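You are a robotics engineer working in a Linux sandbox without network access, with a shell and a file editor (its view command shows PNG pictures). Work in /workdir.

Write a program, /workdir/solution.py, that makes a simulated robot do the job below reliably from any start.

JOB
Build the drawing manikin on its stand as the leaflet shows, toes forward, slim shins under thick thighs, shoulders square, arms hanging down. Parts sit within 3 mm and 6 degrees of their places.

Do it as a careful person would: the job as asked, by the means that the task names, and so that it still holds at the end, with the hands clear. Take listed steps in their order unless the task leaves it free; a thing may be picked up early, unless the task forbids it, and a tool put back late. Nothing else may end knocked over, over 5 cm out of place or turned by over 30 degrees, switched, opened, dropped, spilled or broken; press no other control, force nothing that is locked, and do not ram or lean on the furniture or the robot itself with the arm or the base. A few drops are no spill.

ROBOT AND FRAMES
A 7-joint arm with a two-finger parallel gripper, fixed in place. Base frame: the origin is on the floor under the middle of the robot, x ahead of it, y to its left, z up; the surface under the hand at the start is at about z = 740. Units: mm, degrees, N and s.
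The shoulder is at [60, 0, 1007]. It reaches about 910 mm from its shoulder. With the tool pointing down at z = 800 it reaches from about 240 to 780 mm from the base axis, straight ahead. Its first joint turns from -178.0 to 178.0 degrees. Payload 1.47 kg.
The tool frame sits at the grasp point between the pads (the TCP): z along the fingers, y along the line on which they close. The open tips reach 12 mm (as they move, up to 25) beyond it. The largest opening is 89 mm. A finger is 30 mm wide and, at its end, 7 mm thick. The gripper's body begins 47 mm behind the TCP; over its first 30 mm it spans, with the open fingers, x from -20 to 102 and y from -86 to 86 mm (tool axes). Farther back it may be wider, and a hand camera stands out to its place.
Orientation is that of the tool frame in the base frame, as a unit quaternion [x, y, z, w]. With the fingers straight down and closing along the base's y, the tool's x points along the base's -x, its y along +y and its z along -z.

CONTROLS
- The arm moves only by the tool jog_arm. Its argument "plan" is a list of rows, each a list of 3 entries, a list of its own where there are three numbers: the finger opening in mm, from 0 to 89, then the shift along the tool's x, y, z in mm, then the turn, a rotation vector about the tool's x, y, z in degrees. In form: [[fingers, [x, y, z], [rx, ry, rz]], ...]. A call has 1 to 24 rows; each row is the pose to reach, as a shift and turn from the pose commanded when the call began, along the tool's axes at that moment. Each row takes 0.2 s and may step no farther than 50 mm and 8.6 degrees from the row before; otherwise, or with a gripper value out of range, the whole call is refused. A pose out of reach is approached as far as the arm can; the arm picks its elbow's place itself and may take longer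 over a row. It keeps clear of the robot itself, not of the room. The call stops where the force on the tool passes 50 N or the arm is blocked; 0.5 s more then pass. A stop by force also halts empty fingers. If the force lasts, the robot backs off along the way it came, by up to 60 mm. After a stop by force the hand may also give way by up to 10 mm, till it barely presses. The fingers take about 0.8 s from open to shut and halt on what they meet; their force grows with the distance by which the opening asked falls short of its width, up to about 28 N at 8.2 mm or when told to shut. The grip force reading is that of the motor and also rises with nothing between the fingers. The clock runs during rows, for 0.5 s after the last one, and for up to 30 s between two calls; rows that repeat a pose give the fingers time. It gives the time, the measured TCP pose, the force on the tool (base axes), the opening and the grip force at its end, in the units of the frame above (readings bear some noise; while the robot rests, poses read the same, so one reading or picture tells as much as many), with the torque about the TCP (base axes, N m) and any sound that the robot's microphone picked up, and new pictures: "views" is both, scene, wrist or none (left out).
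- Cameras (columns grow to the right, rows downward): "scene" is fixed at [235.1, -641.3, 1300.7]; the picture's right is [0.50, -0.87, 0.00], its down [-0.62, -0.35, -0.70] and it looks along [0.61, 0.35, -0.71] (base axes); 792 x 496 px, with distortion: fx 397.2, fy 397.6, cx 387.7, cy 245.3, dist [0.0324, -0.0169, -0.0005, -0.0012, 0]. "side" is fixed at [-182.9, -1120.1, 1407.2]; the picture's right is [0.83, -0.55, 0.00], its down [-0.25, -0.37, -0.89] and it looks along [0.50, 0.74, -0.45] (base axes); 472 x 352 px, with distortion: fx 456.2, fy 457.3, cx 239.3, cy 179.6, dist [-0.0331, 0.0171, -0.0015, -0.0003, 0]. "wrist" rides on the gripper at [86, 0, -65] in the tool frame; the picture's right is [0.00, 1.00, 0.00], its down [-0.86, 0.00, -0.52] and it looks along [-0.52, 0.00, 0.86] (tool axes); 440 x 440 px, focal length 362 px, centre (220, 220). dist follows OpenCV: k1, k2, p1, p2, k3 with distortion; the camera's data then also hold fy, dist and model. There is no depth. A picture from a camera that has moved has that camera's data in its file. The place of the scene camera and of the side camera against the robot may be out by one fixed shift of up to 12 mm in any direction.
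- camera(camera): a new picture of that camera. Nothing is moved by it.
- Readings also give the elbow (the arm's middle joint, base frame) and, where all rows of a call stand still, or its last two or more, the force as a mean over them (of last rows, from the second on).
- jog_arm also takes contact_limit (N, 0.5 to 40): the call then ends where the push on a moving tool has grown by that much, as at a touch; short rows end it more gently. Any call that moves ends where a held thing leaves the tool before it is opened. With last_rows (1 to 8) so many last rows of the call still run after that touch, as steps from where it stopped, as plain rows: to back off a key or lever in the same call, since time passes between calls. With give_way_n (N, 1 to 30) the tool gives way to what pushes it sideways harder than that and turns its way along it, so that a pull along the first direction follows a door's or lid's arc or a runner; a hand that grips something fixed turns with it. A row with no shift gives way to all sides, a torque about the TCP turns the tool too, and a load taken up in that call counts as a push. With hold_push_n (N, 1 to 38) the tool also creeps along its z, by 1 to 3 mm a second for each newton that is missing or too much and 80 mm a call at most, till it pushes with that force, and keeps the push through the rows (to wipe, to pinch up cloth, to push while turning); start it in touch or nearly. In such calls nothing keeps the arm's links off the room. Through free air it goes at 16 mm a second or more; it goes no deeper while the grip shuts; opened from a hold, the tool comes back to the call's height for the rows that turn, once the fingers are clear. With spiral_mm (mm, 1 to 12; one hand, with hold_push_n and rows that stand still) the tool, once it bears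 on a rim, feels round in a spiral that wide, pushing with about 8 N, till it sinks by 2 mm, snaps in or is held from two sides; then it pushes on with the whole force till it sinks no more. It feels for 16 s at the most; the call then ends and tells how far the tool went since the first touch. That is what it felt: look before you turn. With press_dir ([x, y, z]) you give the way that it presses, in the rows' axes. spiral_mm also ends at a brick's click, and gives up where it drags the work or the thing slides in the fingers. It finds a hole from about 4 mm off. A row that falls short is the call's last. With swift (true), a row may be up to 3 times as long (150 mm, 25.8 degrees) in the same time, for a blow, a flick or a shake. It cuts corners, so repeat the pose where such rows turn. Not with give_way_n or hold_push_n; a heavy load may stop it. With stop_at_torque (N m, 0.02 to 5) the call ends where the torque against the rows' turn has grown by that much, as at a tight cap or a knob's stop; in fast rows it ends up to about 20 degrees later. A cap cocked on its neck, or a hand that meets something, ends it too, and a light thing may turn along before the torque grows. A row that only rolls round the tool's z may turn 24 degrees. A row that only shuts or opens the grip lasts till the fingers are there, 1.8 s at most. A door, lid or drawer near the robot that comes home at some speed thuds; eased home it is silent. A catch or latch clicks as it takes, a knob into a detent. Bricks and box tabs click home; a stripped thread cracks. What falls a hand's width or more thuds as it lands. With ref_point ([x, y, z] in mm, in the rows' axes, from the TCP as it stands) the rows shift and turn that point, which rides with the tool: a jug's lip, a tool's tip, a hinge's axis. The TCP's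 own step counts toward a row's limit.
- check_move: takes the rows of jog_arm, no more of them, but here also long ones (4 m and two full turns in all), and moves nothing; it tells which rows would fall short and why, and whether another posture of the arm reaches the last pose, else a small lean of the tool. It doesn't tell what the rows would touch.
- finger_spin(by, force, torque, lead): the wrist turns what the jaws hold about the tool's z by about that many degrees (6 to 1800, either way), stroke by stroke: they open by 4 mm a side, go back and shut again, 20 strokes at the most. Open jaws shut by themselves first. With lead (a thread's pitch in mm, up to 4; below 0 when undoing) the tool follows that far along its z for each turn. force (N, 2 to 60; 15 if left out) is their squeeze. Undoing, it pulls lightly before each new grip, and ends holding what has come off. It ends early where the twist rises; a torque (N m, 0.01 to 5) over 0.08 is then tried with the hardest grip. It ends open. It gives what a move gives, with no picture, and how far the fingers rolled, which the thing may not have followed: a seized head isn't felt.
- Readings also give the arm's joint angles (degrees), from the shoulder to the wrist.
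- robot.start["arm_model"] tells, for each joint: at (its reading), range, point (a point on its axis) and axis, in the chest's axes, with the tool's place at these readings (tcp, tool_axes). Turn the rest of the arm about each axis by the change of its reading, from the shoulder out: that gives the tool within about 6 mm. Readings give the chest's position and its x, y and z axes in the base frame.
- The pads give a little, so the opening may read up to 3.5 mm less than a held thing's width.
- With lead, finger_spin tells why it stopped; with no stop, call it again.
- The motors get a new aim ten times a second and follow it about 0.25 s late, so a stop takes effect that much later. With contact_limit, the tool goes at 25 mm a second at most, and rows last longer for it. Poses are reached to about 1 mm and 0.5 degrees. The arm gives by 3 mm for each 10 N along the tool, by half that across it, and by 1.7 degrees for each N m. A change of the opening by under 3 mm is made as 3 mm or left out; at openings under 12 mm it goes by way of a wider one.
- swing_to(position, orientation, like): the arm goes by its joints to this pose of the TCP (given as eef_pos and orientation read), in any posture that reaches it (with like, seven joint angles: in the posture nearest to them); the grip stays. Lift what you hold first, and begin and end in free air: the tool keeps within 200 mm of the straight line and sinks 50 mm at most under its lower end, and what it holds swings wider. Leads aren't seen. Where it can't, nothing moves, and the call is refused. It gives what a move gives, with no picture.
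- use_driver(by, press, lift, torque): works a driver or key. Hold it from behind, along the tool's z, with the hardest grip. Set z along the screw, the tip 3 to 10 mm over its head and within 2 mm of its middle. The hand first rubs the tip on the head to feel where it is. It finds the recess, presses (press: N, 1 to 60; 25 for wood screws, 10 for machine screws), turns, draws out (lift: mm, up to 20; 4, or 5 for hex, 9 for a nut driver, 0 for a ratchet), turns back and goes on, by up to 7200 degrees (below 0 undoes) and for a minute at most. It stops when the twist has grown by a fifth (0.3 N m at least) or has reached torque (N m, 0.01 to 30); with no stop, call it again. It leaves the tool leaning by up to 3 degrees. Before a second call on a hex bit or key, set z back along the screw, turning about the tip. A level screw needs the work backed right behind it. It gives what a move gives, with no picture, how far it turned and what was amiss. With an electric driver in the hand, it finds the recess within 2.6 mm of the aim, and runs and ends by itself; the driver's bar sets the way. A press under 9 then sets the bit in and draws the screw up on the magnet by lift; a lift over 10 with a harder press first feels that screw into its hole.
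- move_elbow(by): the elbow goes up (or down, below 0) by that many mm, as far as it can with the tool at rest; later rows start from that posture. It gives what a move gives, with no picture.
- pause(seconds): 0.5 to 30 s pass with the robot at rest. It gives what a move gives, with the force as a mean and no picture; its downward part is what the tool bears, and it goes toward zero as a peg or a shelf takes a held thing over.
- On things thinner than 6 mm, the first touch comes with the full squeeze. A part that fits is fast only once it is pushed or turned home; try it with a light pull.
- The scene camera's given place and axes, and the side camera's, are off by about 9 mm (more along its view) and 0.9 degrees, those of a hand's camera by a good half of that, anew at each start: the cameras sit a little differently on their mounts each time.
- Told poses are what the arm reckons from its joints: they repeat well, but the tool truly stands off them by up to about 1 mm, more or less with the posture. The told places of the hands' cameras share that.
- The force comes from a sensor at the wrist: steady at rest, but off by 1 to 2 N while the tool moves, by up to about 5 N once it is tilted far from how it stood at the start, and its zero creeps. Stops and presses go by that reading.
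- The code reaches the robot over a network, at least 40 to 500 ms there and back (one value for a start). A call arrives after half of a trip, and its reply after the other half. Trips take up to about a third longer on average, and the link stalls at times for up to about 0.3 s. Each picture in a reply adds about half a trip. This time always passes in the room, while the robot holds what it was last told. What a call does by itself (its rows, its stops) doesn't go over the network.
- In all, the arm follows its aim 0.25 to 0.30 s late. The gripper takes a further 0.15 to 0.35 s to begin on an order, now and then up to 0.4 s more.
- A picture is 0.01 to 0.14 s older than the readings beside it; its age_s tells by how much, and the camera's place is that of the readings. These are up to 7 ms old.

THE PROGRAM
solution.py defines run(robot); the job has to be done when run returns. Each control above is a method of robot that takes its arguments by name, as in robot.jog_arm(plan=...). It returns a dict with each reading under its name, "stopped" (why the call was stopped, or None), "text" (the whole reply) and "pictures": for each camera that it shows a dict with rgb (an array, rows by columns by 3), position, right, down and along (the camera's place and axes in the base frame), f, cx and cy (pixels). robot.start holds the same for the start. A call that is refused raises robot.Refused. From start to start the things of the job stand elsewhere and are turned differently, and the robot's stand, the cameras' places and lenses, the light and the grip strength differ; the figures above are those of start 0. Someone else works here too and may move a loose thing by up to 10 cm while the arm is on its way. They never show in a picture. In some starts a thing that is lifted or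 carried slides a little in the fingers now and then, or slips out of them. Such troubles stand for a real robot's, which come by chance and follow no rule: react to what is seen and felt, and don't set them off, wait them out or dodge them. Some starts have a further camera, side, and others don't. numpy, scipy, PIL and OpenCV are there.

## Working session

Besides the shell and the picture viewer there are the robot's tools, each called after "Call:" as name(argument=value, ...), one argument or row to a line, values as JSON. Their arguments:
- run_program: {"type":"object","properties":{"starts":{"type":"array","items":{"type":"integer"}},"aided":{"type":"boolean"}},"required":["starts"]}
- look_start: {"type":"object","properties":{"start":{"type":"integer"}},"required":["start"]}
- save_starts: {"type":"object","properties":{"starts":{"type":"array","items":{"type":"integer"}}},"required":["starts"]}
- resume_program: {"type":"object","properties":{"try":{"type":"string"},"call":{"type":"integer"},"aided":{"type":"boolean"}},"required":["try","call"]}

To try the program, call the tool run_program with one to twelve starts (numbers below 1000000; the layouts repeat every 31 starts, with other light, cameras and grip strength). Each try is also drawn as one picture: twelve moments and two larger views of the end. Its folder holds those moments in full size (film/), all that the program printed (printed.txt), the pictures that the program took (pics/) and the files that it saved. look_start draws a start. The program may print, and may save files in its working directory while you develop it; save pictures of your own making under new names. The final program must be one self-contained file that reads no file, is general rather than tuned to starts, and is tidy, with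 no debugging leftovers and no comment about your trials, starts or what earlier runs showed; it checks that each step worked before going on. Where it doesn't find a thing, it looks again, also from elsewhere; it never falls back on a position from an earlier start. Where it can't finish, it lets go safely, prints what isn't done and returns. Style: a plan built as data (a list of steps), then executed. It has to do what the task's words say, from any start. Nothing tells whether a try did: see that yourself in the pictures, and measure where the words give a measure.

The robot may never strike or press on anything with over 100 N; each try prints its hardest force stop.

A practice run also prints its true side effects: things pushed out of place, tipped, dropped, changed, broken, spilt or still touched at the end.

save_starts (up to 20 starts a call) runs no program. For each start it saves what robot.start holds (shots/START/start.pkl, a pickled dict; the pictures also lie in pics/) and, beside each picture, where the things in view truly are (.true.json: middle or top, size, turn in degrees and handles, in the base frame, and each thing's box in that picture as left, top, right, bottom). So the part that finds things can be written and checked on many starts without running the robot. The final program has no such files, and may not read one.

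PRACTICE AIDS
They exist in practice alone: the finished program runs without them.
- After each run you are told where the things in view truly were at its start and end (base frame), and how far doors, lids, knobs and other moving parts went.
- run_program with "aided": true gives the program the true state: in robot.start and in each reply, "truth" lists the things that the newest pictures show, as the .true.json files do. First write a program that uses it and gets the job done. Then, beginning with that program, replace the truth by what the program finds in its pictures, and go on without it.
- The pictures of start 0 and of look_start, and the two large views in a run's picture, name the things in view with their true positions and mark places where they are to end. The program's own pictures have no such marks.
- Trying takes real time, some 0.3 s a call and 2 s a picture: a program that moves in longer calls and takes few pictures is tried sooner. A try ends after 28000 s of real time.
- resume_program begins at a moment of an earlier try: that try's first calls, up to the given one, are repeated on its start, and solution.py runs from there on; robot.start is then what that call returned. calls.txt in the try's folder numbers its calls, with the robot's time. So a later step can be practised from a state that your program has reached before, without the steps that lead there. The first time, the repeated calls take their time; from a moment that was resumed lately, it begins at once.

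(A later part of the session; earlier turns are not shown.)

View /tmp/a.png

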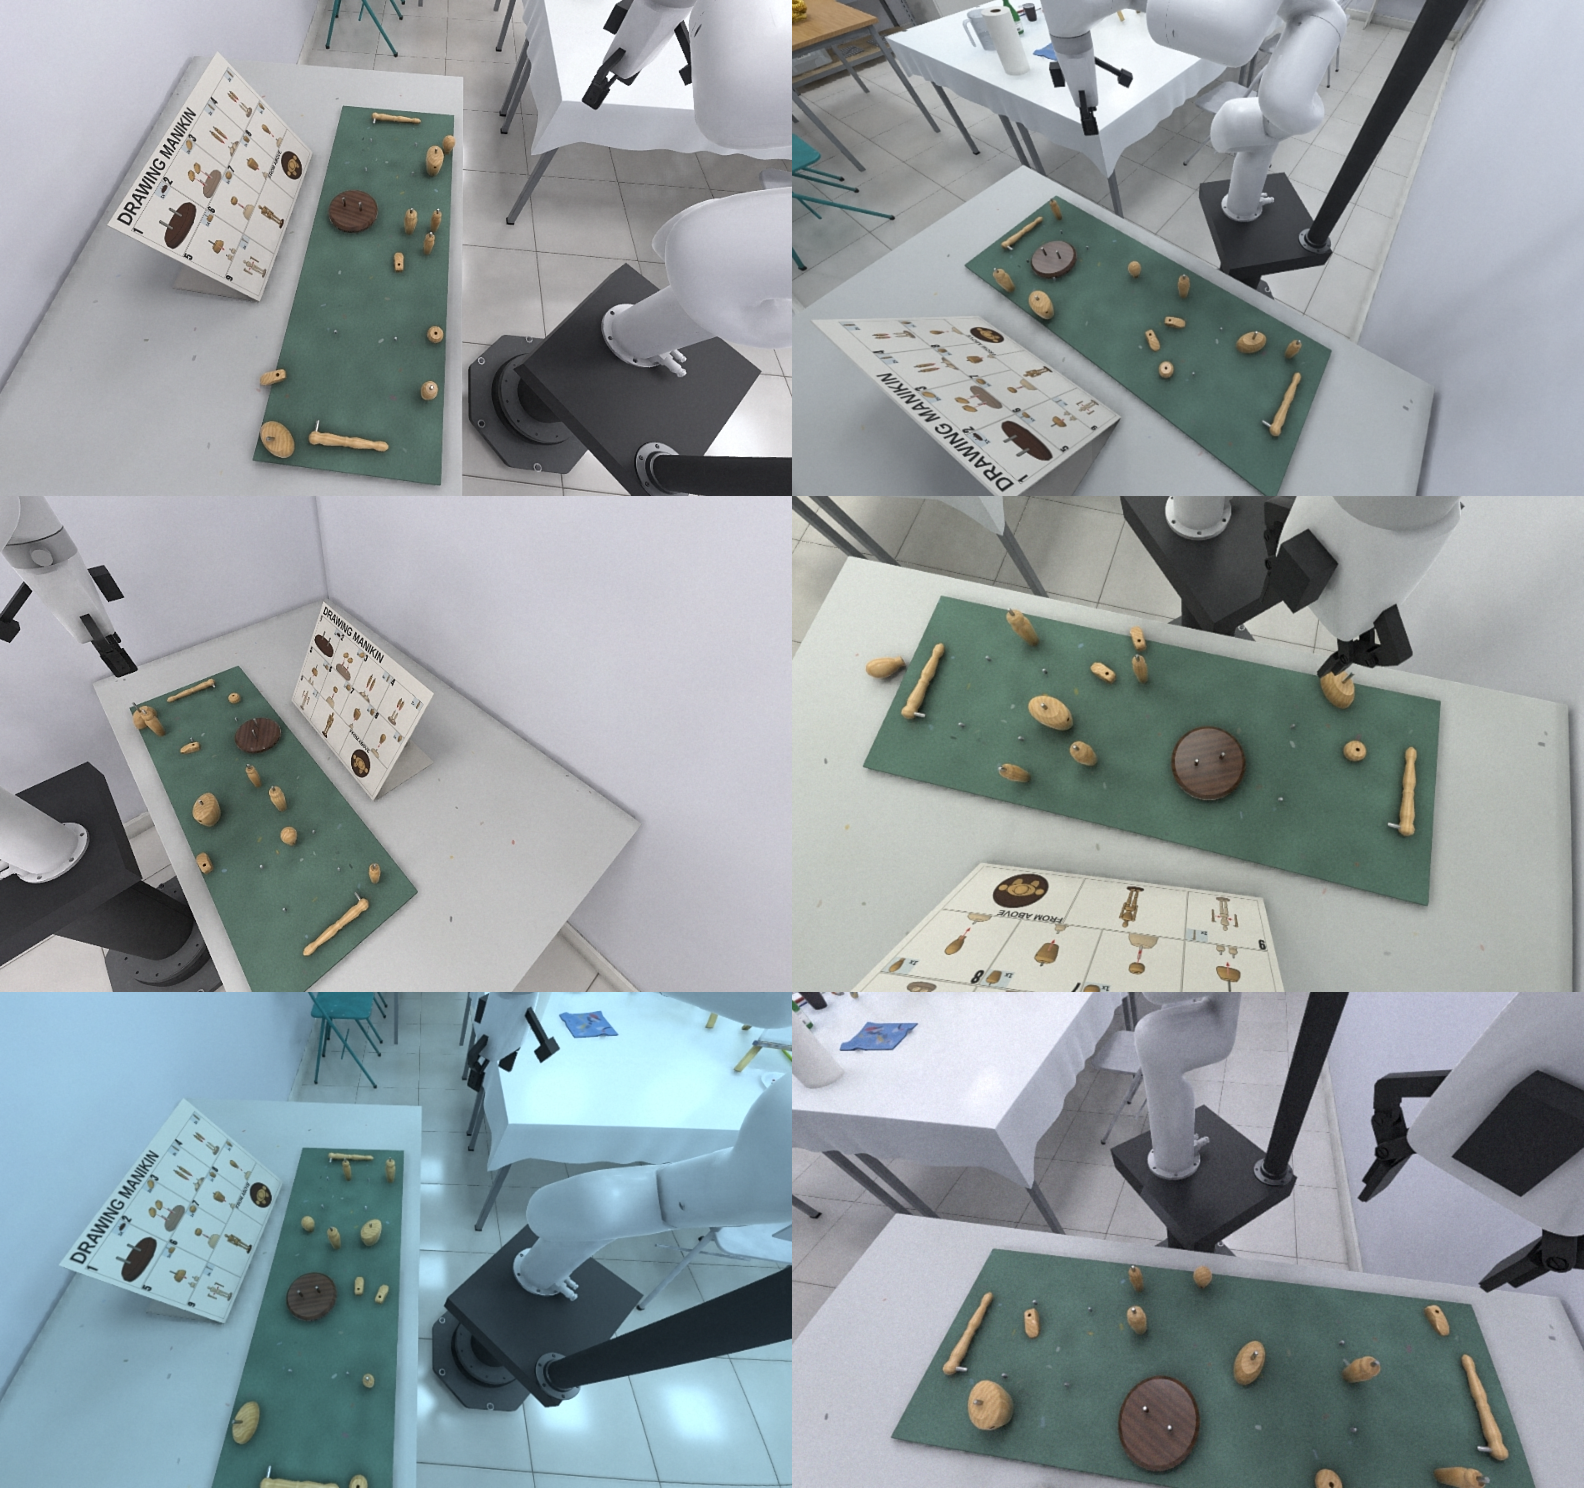

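View /tmp/b.png

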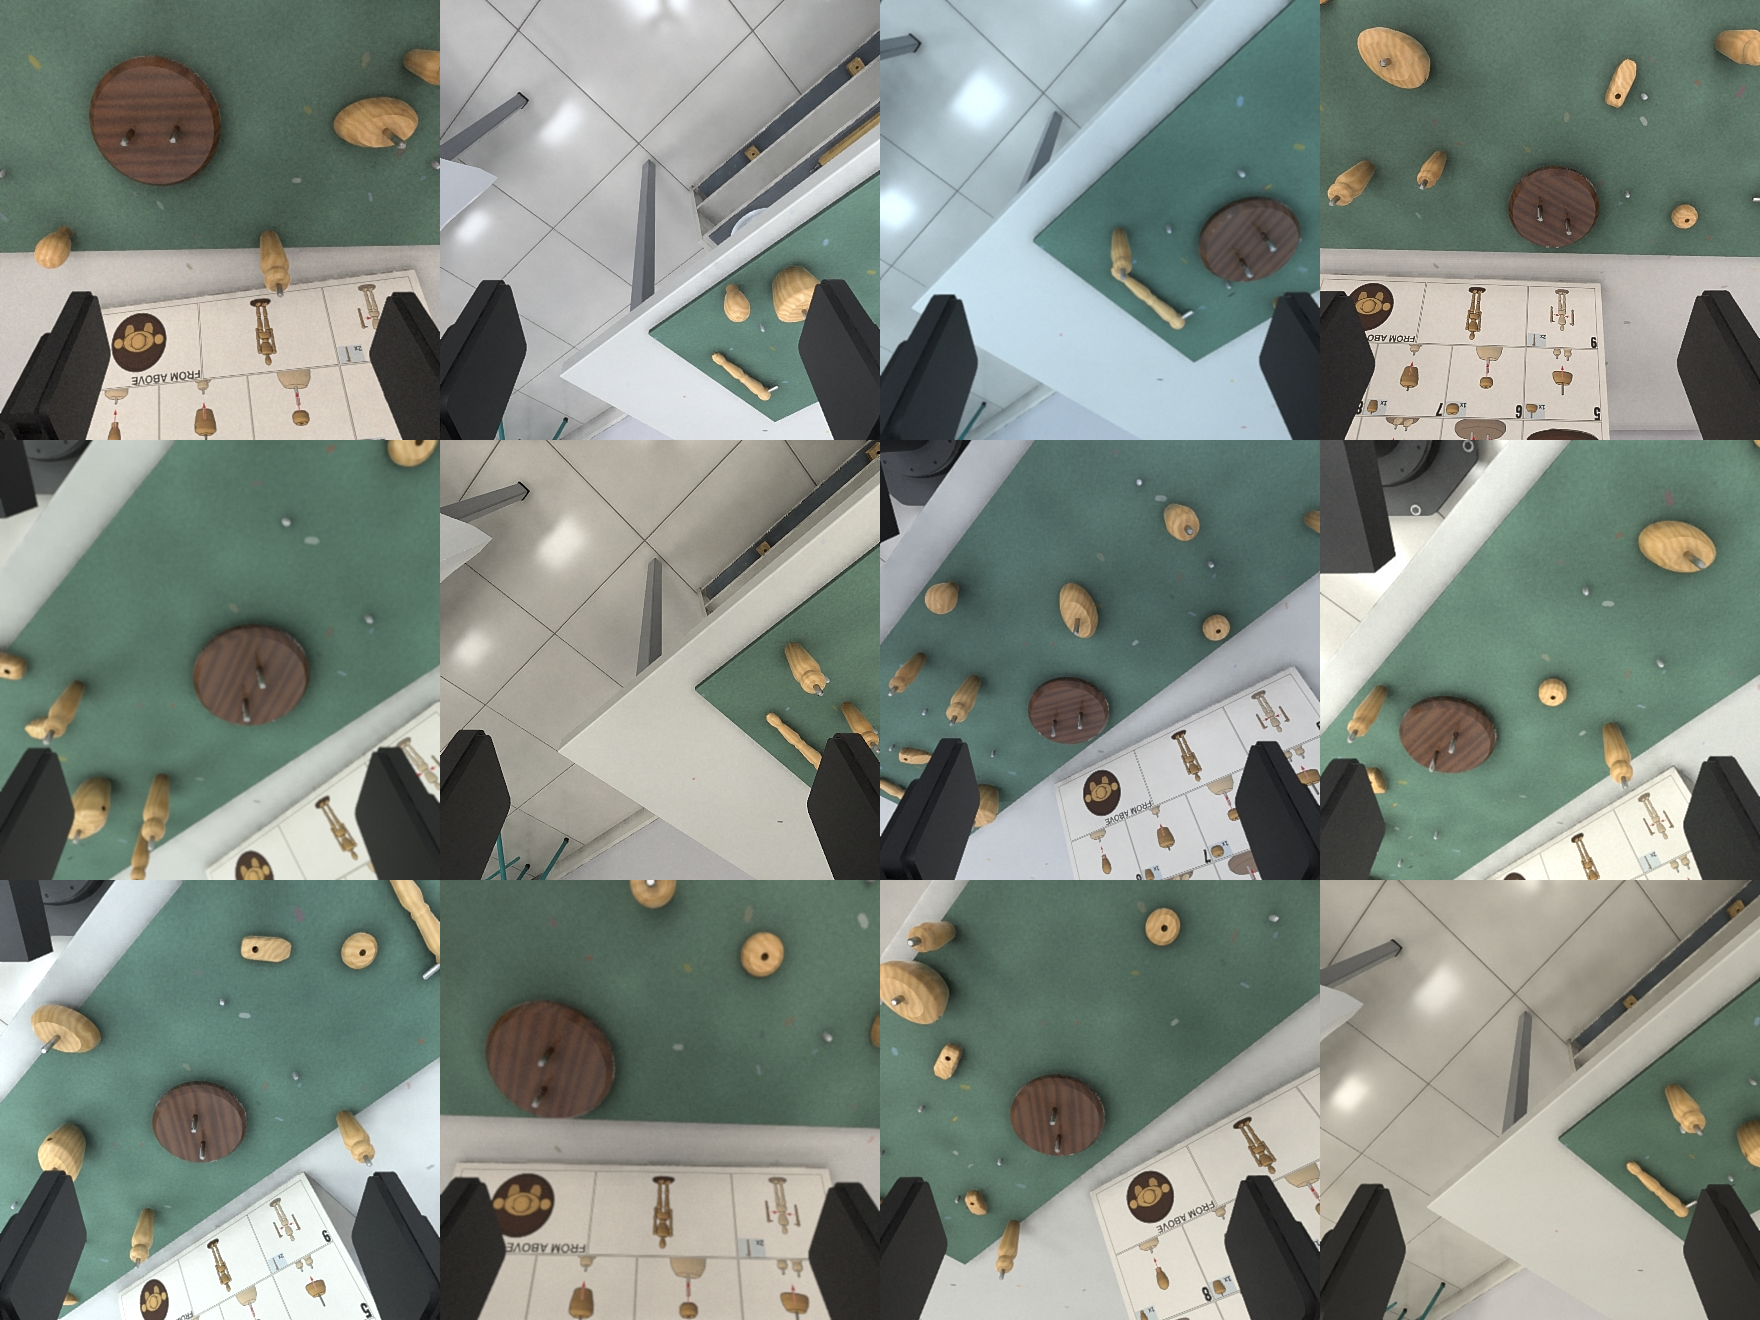

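View /workdir/runs/003_start4/pics/000_scene.png

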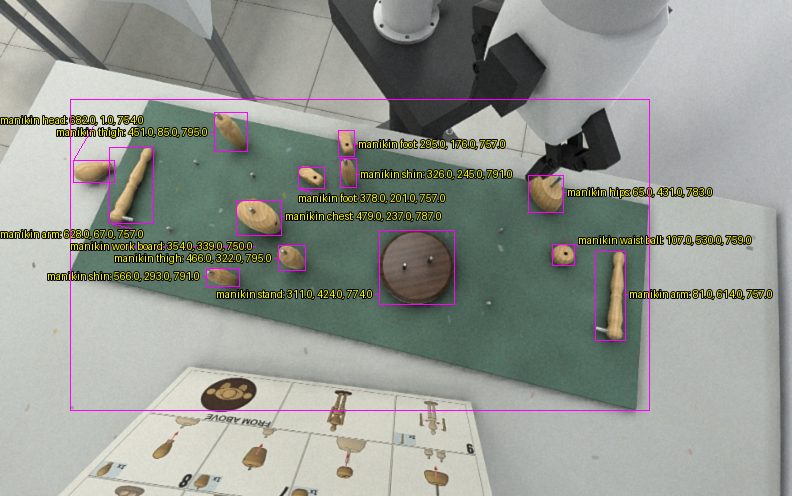

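Call:
save_starts(
  starts=[21,22,23,24,25,26,27,28,29,30,31,32,35,39,40,41],
)

```text
shots/21: start.pkl, pics/000_scene.true.json, pics/000_wrist.true.json, pics/000_side.true.json
shots/22: start.pkl, pics/000_scene.true.json, pics/000_wrist.true.json, pics/000_side.true.json
shots/23: start.pkl, pics/000_scene.true.json, pics/000_wrist.true.json, pics/000_side.true.json
shots/24: start.pkl, pics/000_scene.true.json, pics/000_wrist.true.json, pics/000_side.true.json
shots/25: start.pkl, pics/000_scene.true.json, pics/000_wrist.true.json, pics/000_side.true.json
shots/26: start.pkl, pics/000_scene.true.json, pics/000_wrist.true.json, pics/000_side.true.json
shots/27: start.pkl, pics/000_scene.true.json, pics/000_wrist.true.json, pics/000_side.true.json
shots/28: start.pkl, pics/000_scene.true.json, pics/000_wrist.true.json, pics/000_side.true.json
shots/29: start.pkl, pics/000_scene.true.json, pics/000_wrist.true.json, pics/000_side.true.json
shots/30: start.pkl, pics/000_scene.true.json, pics/000_wrist.true.json, pics/000_side.true.json
shots/31: start.pkl, pics/000_scene.true.json, pics/000_wrist.true.json, pics/000_side.true.json
shots/32: start.pkl, pics/000_scene.true.json, pics/000_wrist.true.json, pics/000_side.true.json
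shots/35: start.pkl, pics/000_scene.true.json, pics/000_wrist.true.json, pics/000_side.true.json
shots/39: start.pkl, pics/000_scene.true.json, pics/000_wrist.true.json, pics/000_side.true.json
shots/40: start.pkl, pics/000_scene.true.json, pics/000_wrist.true.json, pics/000_side.true.json
shots/41: start.pkl, pics/000_scene.true.json, pics/000_wrist.true.json, pics/000_side.true.json
```

```bash
cd /workdir; cat > dev/truth.py <<'E'
import json,pickle,os
def things(s):
    T={}
    for c in ['scene','wrist','side']:
        p=f'/workdir/shots/{s}/pics/000_{c}.true.json'
        if not os.path.exists(p): continue
        for t in json.load(open(p))['things']:
            T[(t['name'],tuple(t['centre']))]=t
    return [dict(t,name=t['name'][8:]) for t in T.values()]
def start(s): return pickle.load(open(f'/workdir/shots/{s}/start.pkl','rb'))
E
python3 - <<'E'
import sys,os; sys.path.insert(0,'dev')
from truth import *
import numpy as np
for s in sorted(map(int,os.listdir('shots'))):
    d=start(s); T=things(s)
    st=[t for t in T if t['name']=='stand'][0]
    lf=[(t['centre'],t['yaw']) for t in T if t['name']=='leaflet']
    bd=[(t['centre'],t['yaw']) for t in T if t['name']=='work board']
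    odd=[(t['name'],t['centre'],t['tilt'],t['foot_top_z']) for t in T if t['name'] not in('leaflet','work board') and ((t['name']!='arm' and (t['tilt']>0 or t['foot_top_z'][0]!=749)) or (t['name']=='arm' and (t['tilt']!=88 or t['centre'][2]!=757)))]
    P=[t for t in T if t['name'] not in('leaflet','work board')]
    r=[np.hypot(*t['centre'][:2]) for t in P]
    print(s,len(P),list(d['pictures']),'stand',st['centre'][:2],st['yaw'],'r',int(np.hypot(*st['centre'][:2])),'rmin/max',int(min(r)),int(max(r)),'leaf',lf,'bd',bd,odd)
E
```

```text
0 13 ['scene', 'wrist', 'side'] stand [458.0, -176.0] 94.0 r 490 rmin/max 296 680 leaf [([764.0, -80.0, 873.0], -80.0)] bd [([441.0, -123.0, 750.0], -89.0)] []
1 13 ['scene', 'wrist', 'side'] stand [648.0, 267.0] 32.0 r 700 rmin/max 441 814 leaf [] bd [] []
2 13 ['scene', 'wrist', 'side'] stand [617.0, 105.0] 154.0 r 625 rmin/max 406 741 leaf [] bd [] []
3 13 ['scene', 'wrist', 'side'] stand [526.0, 16.0] 61.0 r 526 rmin/max 367 714 leaf [] bd [([441.0, -99.0, 750.0], -92.0)] []
4 13 ['scene', 'wrist', 'side'] stand [311.0, 424.0] 163.0 r 525 rmin/max 343 682 leaf [] bd [([354.0, 339.0, 750.0], -45.0)] [('head', [682.0, 1.0, 754.0], 76, [732.0, 775.0])]
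5 13 ['scene', 'wrist', 'side'] stand [373.0, 455.0] 61.0 r 588 rmin/max 423 731 leaf [] bd [] []
6 13 ['scene', 'wrist', 'side'] stand [391.0, 432.0] 111.0 r 582 rmin/max 364 713 leaf [] bd [([286.0, 412.0, 750.0], -44.0)] []
7 13 ['scene', 'wrist', 'side'] stand [361.0, 265.0] 139.0 r 447 rmin/max 355 758 leaf [] bd [([371.0, 321.0, 750.0], -43.0)] []
8 13 ['scene', 'wrist', 'side'] stand [349.0, 384.0] -168.0 r 518 rmin/max 334 742 leaf [] bd [([389.0, 304.0, 750.0], -45.0)] [('shin', [390.0, 59.0, 782.0], 0, [740.0, 824.0])]
9 13 ['scene', 'wrist', 'side'] stand [520.0, -141.0] -17.0 r 538 rmin/max 359 745 leaf [([747.0, -62.0, 873.0], -90.0)] bd [([428.0, -102.0, 750.0], -91.0)] [('foot', [501.0, -552.0, 755.0], 17, [740.0, 770.0])]
10 13 ['scene', 'wrist', 'side'] stand [559.0, 272.0] -175.0 r 621 rmin/max 390 787 leaf [([653.0, 536.0, 873.0], -53.0)] bd [([442.0, 296.0, 750.0], -45.0)] [('shin', [758.0, -33.0, 782.0], 0, [740.0, 824.0])]
11 13 ['scene', 'wrist', 'side'] stand [255.0, 273.0] -122.0 r 373 rmin/max 373 742 leaf [] bd [] []
12 13 ['scene', 'wrist', 'side'] stand [408.0, 475.0] -10.0 r 626 rmin/max 408 674 leaf [([602.0, 620.0, 873.0], -47.0)] bd [([380.0, 378.0, 750.0], -47.0)] []
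13 13 ['scene', 'wrist', 'side'] stand [528.0, 444.0] -45.0 r 689 rmin/max 496 784 leaf [] bd [] []
14 13 ['scene', 'wrist', 'side'] stand [312.0, 233.0] -28.0 r 389 rmin/max 389 688 leaf [] bd [([420.0, 270.0, 750.0], -46.0)] []
15 13 ['scene', 'wrist', 'side'] stand [463.0, 426.0] -44.0 r 629 rmin/max 463 775 leaf [] bd [([431.0, 394.0, 750.0], -44.0)] []
16 13 ['scene', 'wrist', 'side'] stand [393.0, 361.0] 125.0 r 533 rmin/max 429 833 leaf [] bd [([468.0, 328.0, 750.0], -45.0)] []
17 13 ['scene', 'wrist', 'side'] stand [457.0, 311.0] 49.0 r 552 rmin/max 372 681 leaf [([568.0, 569.0, 873.0], -45.0)] bd [([346.0, 345.0, 750.0], -45.0)] []
18 13 ['scene', 'wrist', 'side'] stand [309.0, 257.0] -128.0 r 401 rmin/max 360 719 leaf [] bd [([437.0, 254.0, 750.0], -43.0)] []
19 13 ['scene', 'wrist', 'side'] stand [426.0, 229.0] 60.0 r 483 rmin/max 403 775 leaf [] bd [] []
20 13 ['scene', 'wrist', 'side'] stand [351.0, 386.0] 147.0 r 521 rmin/max 521 843 leaf [] bd [([460.0, 444.0, 750.0], -46.0)] []
21 13 ['scene', 'wrist', 'side'] stand [519.0, 417.0] -79.0 r 665 rmin/max 438 835 leaf [] bd [] [('foot', [378.0, 222.0, 755.0], 17, [740.0, 770.0])]
22 13 ['scene', 'wrist', 'side'] stand [306.0, 221.0] -88.0 r 377 rmin/max 377 715 leaf [] bd [([390.0, 308.0, 750.0], -45.0)] []
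23 13 ['scene', 'wrist', 'side'] stand [416.0, 346.0] 2.0 r 541 rmin/max 421 768 leaf [] bd [([422.0, 356.0, 750.0], -45.0)] [('shin', [120.0, 404.0, 782.0], 0, [740.0, 824.0])]
24 13 ['scene', 'wrist', 'side'] stand [425.0, 322.0] 29.0 r 533 rmin/max 398 795 leaf [] bd [([424.0, 269.0, 750.0], -45.0)] [('shin', [103.0, 587.0, 782.0], 0, [740.0, 824.0])]
25 13 ['scene', 'wrist', 'side'] stand [218.0, 362.0] 161.0 r 422 rmin/max 336 655 leaf [] bd [] [('foot', [298.0, 157.0, 754.0], 18, [739.0, 769.0])]
26 13 ['scene', 'wrist', 'side'] stand [421.0, -19.0] 25.0 r 421 rmin/max 381 654 leaf [] bd [([438.0, -10.0, 750.0], -90.0)] []
27 13 ['scene', 'wrist', 'side'] stand [434.0, -73.0] -107.0 r 440 rmin/max 338 635 leaf [] bd [([425.0, -86.0, 750.0], -92.0)] []
28 13 ['scene', 'wrist', 'side'] stand [408.0, 216.0] 139.0 r 461 rmin/max 422 714 leaf [] bd [([360.0, 334.0, 750.0], -46.0)] []
29 13 ['scene', 'wrist', 'side'] stand [362.0, 453.0] -116.0 r 579 rmin/max 394 718 leaf [([655.0, 577.0, 873.0], -55.0)] bd [([439.0, 331.0, 750.0], -44.0)] [('foot', [357.0, 168.0, 754.0], 14, [740.0, 768.0])]
30 13 ['scene', 'wrist', 'side'] stand [380.0, 401.0] 55.0 r 552 rmin/max 412 722 leaf [] bd [] [('shin', [718.0, -48.0, 750.0], 86, [733.0, 768.0])]
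31 13 ['scene', 'wrist', 'side'] stand [458.0, -176.0] 94.0 r 490 rmin/max 296 680 leaf [([764.0, -80.0, 873.0], -80.0)] bd [([441.0, -123.0, 750.0], -89.0)] []
32 13 ['scene', 'wrist', 'side'] stand [648.0, 267.0] 32.0 r 700 rmin/max 441 814 leaf [] bd [] []
35 13 ['scene', 'wrist', 'side'] stand [311.0, 424.0] 163.0 r 525 rmin/max 343 682 leaf [] bd [([354.0, 339.0, 750.0], -45.0)] [('head', [682.0, 1.0, 754.0], 76, [732.0, 775.0])]
39 13 ['scene', 'wrist', 'side'] stand [349.0, 384.0] -168.0 r 518 rmin/max 334 742 leaf [] bd [([389.0, 304.0, 750.0], -45.0)] [('shin', [390.0, 59.0, 782.0], 0, [740.0, 824.0])]
40 13 ['scene', 'wrist', 'side'] stand [520.0, -141.0] -17.0 r 538 rmin/max 359 745 leaf [([747.0, -62.0, 873.0], -90.0)] bd [([428.0, -102.0, 750.0], -91.0)] [('foot', [501.0, -552.0, 755.0], 17, [740.0, 770.0])]
41 13 ['scene', 'wrist', 'side'] stand [559.0, 272.0] -175.0 r 621 rmin/max 390 787 leaf [] bd [([442.0, 296.0, 750.0], -45.0)] [('shin', [758.0, -33.0, 782.0], 0, [740.0, 824.0])]
```

```bash
cd /workdir; cat > dev/lib0.py <<'E'
import numpy as np, cv2, pickle, time, os
from scipy.spatial.transform import Rotation as Rot
def unit(v): v=np.asarray(v,float); return v/np.linalg.norm(v)
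def rz(a): return Rot.from_euler('z',a,degrees=True).as_matrix()
def rv(v): return Rot.from_rotvec(v,degrees=True).as_matrix()
DOWN=np.diag([-1.,1,-1])
CAM=np.array([86,0,-65.]); 
def down(yaw,pitch=0): return rz(yaw)@DOWN@rv([0,pitch,0])
class Arm:
    def __init__(s,robot):
        s.r=robot; s.last=robot.start; s.open=89; s.log=[]
    @property
    def p(s): return np.array(s.last['eef_pos'],float)
    @property
    def R(s): return Rot.from_quat(s.last['orientation']).as_matrix()
    def move(s,p,R=None,open=None,step=40,views='none',**k):
        if open is not None: s.open=open
        R=s.R if R is None else R
        while True:
            d=s.R.T@(np.array(p,float)-s.p); w=Rot.from_matrix(s.R.T@R).as_rotvec(degrees=True)
            n=max(1,int(np.ceil(max(np.linalg.norm(d)/step,np.linalg.norm(w)/8))))
            rows=[[s.open,list(d*i/n),list(w*i/n)] for i in range(1,min(n,24)+1)]
            s.last=s.r.jog_arm(plan=rows,views=views if n<=24 else 'none',**k)
            if n<=24 or s.last['stopped']: return s.last
    def snap(s,tag='',cam='wrist'):
        o=s.r.camera(camera=cam)
        s.log.append(dict(tag=tag,pic=o['pictures'][cam],p=s.p,R=s.R,truth=o.get('truth'),joints=s.last['joint angles'],width=s.last['gripper_width']))
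        return o
    def look(s,pt,yaw,pitch,dist,tag=''):
        R=down(yaw,pitch); al=R@unit([-0.517,0,0.856])
        p=np.array(pt,float)-al*dist-R@CAM
        o=s.move(p,R); print(tag,np.round(p),o['eef_pos'],o['stopped'],o['joint angles'])
        return s.snap(tag)
    def save(s,n='log.pkl'): pickle.dump(s.log,open(n,'wb'))
E
cat dev/lib0.py > solution.py; cat >> solution.py <<'E'
def run(robot):
    a=Arm(robot); print(os.getcwd(), os.path.exists('/workdir/dev'), os.cpu_count())
    print(robot.start['truth'][0])
    t0=time.time()
    # leaflet
    for dy,dz in [(0,0),(-100,50),(100,50),(100,-50),(-100,-50)]:
        pt=np.array([745,-80,873+dz])+rz(10)@np.array([dz*0.4,dy,0])
        a.look(pt,10,-25,330 if dy==0 else 220,'leaf')
    print(time.time()-t0)
    print(a.last['text'])
    a.move([450,-150,1000],down(0))
    print(robot.check_move(plan=[[89,[-600,0,0],[0,0,0]]]))
    for y in (0,60,-60):
        a.look([458,-176,774],y,0,230,'stand')
    print(a.last['text'])
    o=robot.camera(camera='wrist'); print({k:v for k,v in o.items() if k not in('pictures','truth')})
    print(time.time()-t0)
    a.save()
E
```

```text
(no output)
```

Call:
run_program(
  starts=[0],
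  aided=true,
)

```text
start 0: the program ran to its end; ended at 24 s after 19 calls; force stops 0; side effects: none; picture: runs/005_start0/film.png
truly, at the start (base frame, mm): manikin stand middle [458.0, -176.0, 774.0], turned 94.0 degrees; manikin foot middle [310.0, 126.0, 757.0], turned -130.0 degrees; manikin shin middle [404.0, 42.0, 791.0], turned 139.0 degrees; manikin thigh middle [295.0, 29.0, 795.0], turned -84.0 degrees; manikin foot middle [404.0, -459.0, 757.0], turned 100.0 degrees; manikin shin middle [330.0, -166.0, 791.0], turned 21.0 degrees; manikin thigh middle [584.0, -65.0, 795.0], turned -3.0 degrees; manikin hips middle [454.0, 19.0, 783.0], turned -85.0 degrees; manikin waist ball middle [442.0, 213.0, 759.0], turned 168.0 degrees; manikin chest middle [540.0, -409.0, 787.0], turned 141.0 degrees; manikin head middle [578.0, -288.0, 775.0], turned -145.0 degrees; manikin arm middle [434.0, 264.0, 757.0], turned 91.0 degrees; manikin arm middle [452.0, -509.0, 757.0], turned -89.0 degrees; manikin work board middle [441.0, -123.0, 750.0], turned -89.0 degrees; manikin leaflet middle [764.0, -80.0, 873.0], turned -80.0 degrees
truly, at the end (base frame, mm): manikin stand middle [458.0, -176.0, 774.0], turned 94.0 degrees; manikin foot middle [310.0, 126.0, 757.0], turned -130.0 degrees; manikin shin middle [404.0, 42.0, 791.0], turned 139.0 degrees; manikin thigh middle [295.0, 29.0, 795.0], turned -84.0 degrees; manikin foot middle [404.0, -459.0, 757.0], turned 100.0 degrees; manikin shin middle [330.0, -166.0, 791.0], turned 21.0 degrees; manikin thigh middle [584.0, -65.0, 795.0], turned -3.0 degrees; manikin hips middle [454.0, 19.0, 783.0], turned -85.0 degrees; manikin waist ball middle [442.0, 213.0, 759.0], turned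 168.0 degrees; manikin chest middle [540.0, -409.0, 787.0], turned 141.0 degrees; manikin head middle [578.0, -288.0, 775.0], turned -145.0 degrees; manikin arm middle [434.0, 264.0, 757.0], turned 91.0 degrees; manikin arm middle [452.0, -509.0, 757.0], turned -89.0 degrees; manikin work board middle [441.0, -123.0, 750.0], turned -89.0 degrees; manikin leaflet middle [764.0, -80.0, 873.0], turned -80.0 degrees
29.0, 795.0], 'size': [28.0, 28.0, 92.0], 'yaw': -84.0, 'tilt': 0, 'foot_top_z': [749.0, 841.0]}, {'name': 'manikin foot', 'centre': [404.0, -459.0, 757.0], 'size': [21.0, 48.0, 16.0], 'yaw': 100.0, 'tilt': 0, 'foot_top_z': [749.0, 765.0]}, {'name': 'manikin shin', 'centre': [330.0, -166.0, 791.0], 'size': [22.0, 22.0, 84.0], 'yaw': 21.0, 'tilt': 0, 'foot_top_z': [749.0, 833.0]}, {'name': 'manikin thigh', 'centre': [584.0, -65.0, 795.0], 'size': [28.0, 28.0, 92.0], 'yaw': -3.0, 'tilt': 0, 'foot_top_z': [749.0, 841.0]}, {'name': 'manikin hips', 'centre': [454.0, 19.0, 783.0], 'size': [68.0, 40.0, 68.0], 'yaw': -85.0, 'tilt': 0, 'foot_top_z': [749.0, 817.0]}, {'name': 'manikin waist ball', 'centre': [442.0, 213.0, 759.0], 'size': [30.0, 30.0, 20.0], 'yaw': 168.0, 'tilt': 0, 'foot_top_z': [749.0, 769.0]}, {'name': 'manikin chest', 'centre': [540.0, -409.0, 787.0], 'size': [61.0, 40.0, 76.0], 'yaw': 141.0, 'tilt': 0, 'foot_top_z': [749.0, 825.0]}, {'name': 'manikin head', 'centre': [578.0, -288.0, 775.0], 'size': [32.0, 32.0, 53.0], 'yaw': -145.0, 'tilt': 0, 'foot_top_z': [749.0, 802.0]}, {'name': 'manikin arm', 'centre': [434.0, 264.0, 757.0], 'size': [37.0, 20.0, 137.0], 'yaw': 91.0, 'tilt': 88, 'foot_top_z': [745.0, 770.0]}, {'name': 'manikin arm', 'centre': [452.0, -509.0, 757.0], 'size': [37.0, 20.0, 137.0], 'yaw': -89.0, 'tilt': 88, 'foot_top_z': [745.0, 770.0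]}, {'name': 'manikin work board', 'centre': [441.0, -123.0, 750.0], 'size': [880.0, 320.0, 20.0], 'yaw': -89.0, 'tilt': 0, 'foot_top_z': [740.0, 760.0]}, {'name': 'manikin leaflet', 'centre': [764.0, -80.0, 873.0], 'size': [420.0, 193.0, 265.0], 'yaw': -80.0, 'tilt': 0, 'foot_top_z': [740.0, 1005.0]}], 'pictures': {}}
stand [ 425. -176.  906.] [425.4, -176.1, 904.8] None [-40.8, -7.9, 14.7, 136.2, 2.8, 51.4, 151.9]
stand [ 442. -204.  906.] [441.1, -204.7, 906.7] None [-38.2, -2.8, 9.9, 130.5, 0.5, 52.3, 91.6]
stand [ 442. -148.  906.] [441.5, -147.6, 905.5] None [-113.0, -59.5, 75.3, 130.4, 57.4, 80.3, 175.5]
time: 23.0
eef_pos: [441.5, -147.6, 905.5]
orientation: [0.501, 0.865, -0.004, 0.001]
ft_force: [0.1, -0.3, -0.4]
ft_torque: [0.04, 0.01, 0.01]
gripper_width: 88.8
finger_force: 0.1
joint angles: [-113.0, -59.5, 75.3, 130.4, 57.4, 80.3, 175.5]
elbow: [203.0, 206.0, 1166.9]
joints allow a turn about the tool's z of: [0.0, -360.0]
chest position: [0.1, -0.0, 1007.2]
chest axes: [[1.0, 0.0, 0.0], [0.0, 1.0, 0.0], [0.0, 0.0, 1.0]]
{'stopped': None, 'text': 'taken', 'taken': ''}
35.68239712715149
```

```bash
cd /workdir; ls -R runs/005_start0; cut -c1-400 runs/005_start0/printed.txt; cat runs/005_start0/calls.txt | cut -c1-200; python3 - <<'E'
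import pickle,cv2,numpy as np
L=pickle.load(open('runs/005_start0/log.pkl','rb'))
ims=[cv2.resize(l['pic']['rgb'][::-1,::-1,::-1],None,fx=2,fy=2,interpolation=cv2.INTER_CUBIC) for l in L]
cv2.imwrite('/tmp/a.png',np.vstack([np.hstack([ims[2],ims[1]]),np.hstack([ims[3],ims[4]])]))
cv2.imwrite('/tmp/b.png',np.vstack([np.hstack([ims[0],ims[5]]),np.hstack([ims[6],ims[7]])]))
E
```

```text
runs/005_start0:
calls.txt
film
film.png
log.pkl
pics
printed.txt
solution.py

runs/005_start0/film:
00_0s.png
01_0s.png
02_6s.png
03_6s.png
04_6s.png
05_11s.png
06_11s.png
07_19s.png
08_19s.png
09_19s.png
10_24s.png
11_24s.png

runs/005_start0/pics:
000_scene.json
000_scene.png
000_side.json
000_side.png
000_wrist.json
000_wrist.png
002_wrist.json
002_wrist.png
004_wrist.json
004_wrist.png
007_wrist.json
007_wrist.png
009_wrist.json
009_wrist.png
011_wrist.json
011_wrist.png
016_wrist.json
016_wrist.png
019_wrist.json
019_wrist.png
021_wrist.json
021_wrist.png
022_wrist.json
022_wrist.png
/workdir/runs/005_start0 True 2
{'name': 'manikin stand', 'centre': [458.0, -176.0, 774.0], 'size': [114.0, 114.0, 50.0], 'yaw': 94.0, 'tilt': 0, 'foot_top_z': [749.0, 799.0]}
leaf [ 579. -109. 1034.] [578.6, -109.6, 1033.9] None [-38.3, -6.4, 22.4, 120.3, 18.5, 44.3, 143.6]
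leaf [ 706. -188. 1023.] [707.0, -188.5, 1023.7] None [-35.1, 23.9, 19.4, 85.8, 5.5, 49.6, 148.5]
leaf [ 671.    9. 1023.] [671.0, 9.2, 1022.4] None [-20.5, 9.0, 21.6, 106.8, 1.1, 39.8, 169.3]
leaf [632.   2. 923.] [631.6, 2.3, 923.0] None [-26.1, 9.2, 25.9, 124.1, 1.9, 22.9, 167.4]
leaf [ 667. -195.  923.] [667.8, -194.5, 922.6] None [-40.4, 22.7, 22.3, 104.9, 8.1, 32.8, 142.8]
17.220067501068115
time: 11.0
eef_pos: [667.8, -194.5, 922.6]
orientation: [-0.085, 0.973, 0.02, 0.215]
ft_force: [0.1, -0.9, -0.3]
ft_torque: [0.14, 0.0, 0.08]
gripper_width: 88.8
finger_force: 0.1
joint angles: [-40.4, 22.7, 22.3, 104.9, 8.1, 32.8, 142.8]
elbow: [193.1, -87.1, 1259.0]
joints allow a turn about the tool's z of: [40.0, -360.0]
chest position: [-0.0, 0.1, 1007.2]
chest axes: [[1.0, 0.0, 0.0], [0.0, 1.0, 0.0], [0.0, 0.0, 1.0]]
{'stopped': None, 'text': 'would fall short: row 1 (row 1: the arm is stretched; short by 328.0 mm and 0.0 degrees; no clear posture reaches the last pose from here)', 'would fall short': 'row 1 (row 1: the arm is stretched; short by 328.0 mm and 0.0 degrees; no clear posture reaches the last pose from here)', 'truth': [{'name': 'manikin stand', 'centre': [458.0, -176.0, 774.0], 'size': [114.0, 11
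stand [ 425. -176.  906.] [425.4, -176.1, 904.8] None [-40.8, -7.9, 14.7, 136.2, 2.8, 51.4, 151.9]
stand [ 442. -204.  906.] [441.1, -204.7, 906.7] None [-38.2, -2.8, 9.9, 130.5, 0.5, 52.3, 91.6]
stand [ 442. -148.  906.] [441.5, -147.6, 905.5] None [-113.0, -59.5, 75.3, 130.4, 57.4, 80.3, 175.5]
time: 23.0
eef_pos: [441.5, -147.6, 905.5]
orientation: [0.501, 0.865, -0.004, 0.001]
ft_force: [0.1, -0.3, -0.4]
ft_torque: [0.04, 0.01, 0.01]
gripper_width: 88.8
finger_force: 0.1
joint angles: [-113.0, -59.5, 75.3, 130.4, 57.4, 80.3, 175.5]
elbow: [203.0, 206.0, 1166.9]
joints allow a turn about the tool's z of: [0.0, -360.0]
chest position: [0.1, -0.0, 1007.2]
chest axes: [[1.0, 0.0, 0.0], [0.0, 1.0, 0.0], [0.0, 0.0, 1.0]]
{'stopped': None, 'text': 'taken', 'taken': ''}
35.68239712715149
1 1.6 s jog_arm
2 1.8 s camera
3 3.5 s jog_arm
4 3.8 s camera
5 6.0 s jog_arm
6 6.3 s camera
7 7.8 s jog_arm
8 8.1 s camera
9 11.0 s jog_arm
10 11.2 s camera
11 14.2 s jog_arm
12 14.4 s check_move
13 15.9 s jog_arm
14 16.1 s camera
15 18.6 s jog_arm
16 18.9 s camera
17 23.0 s jog_arm
18 23.2 s camera
19 23.6 s camera
```

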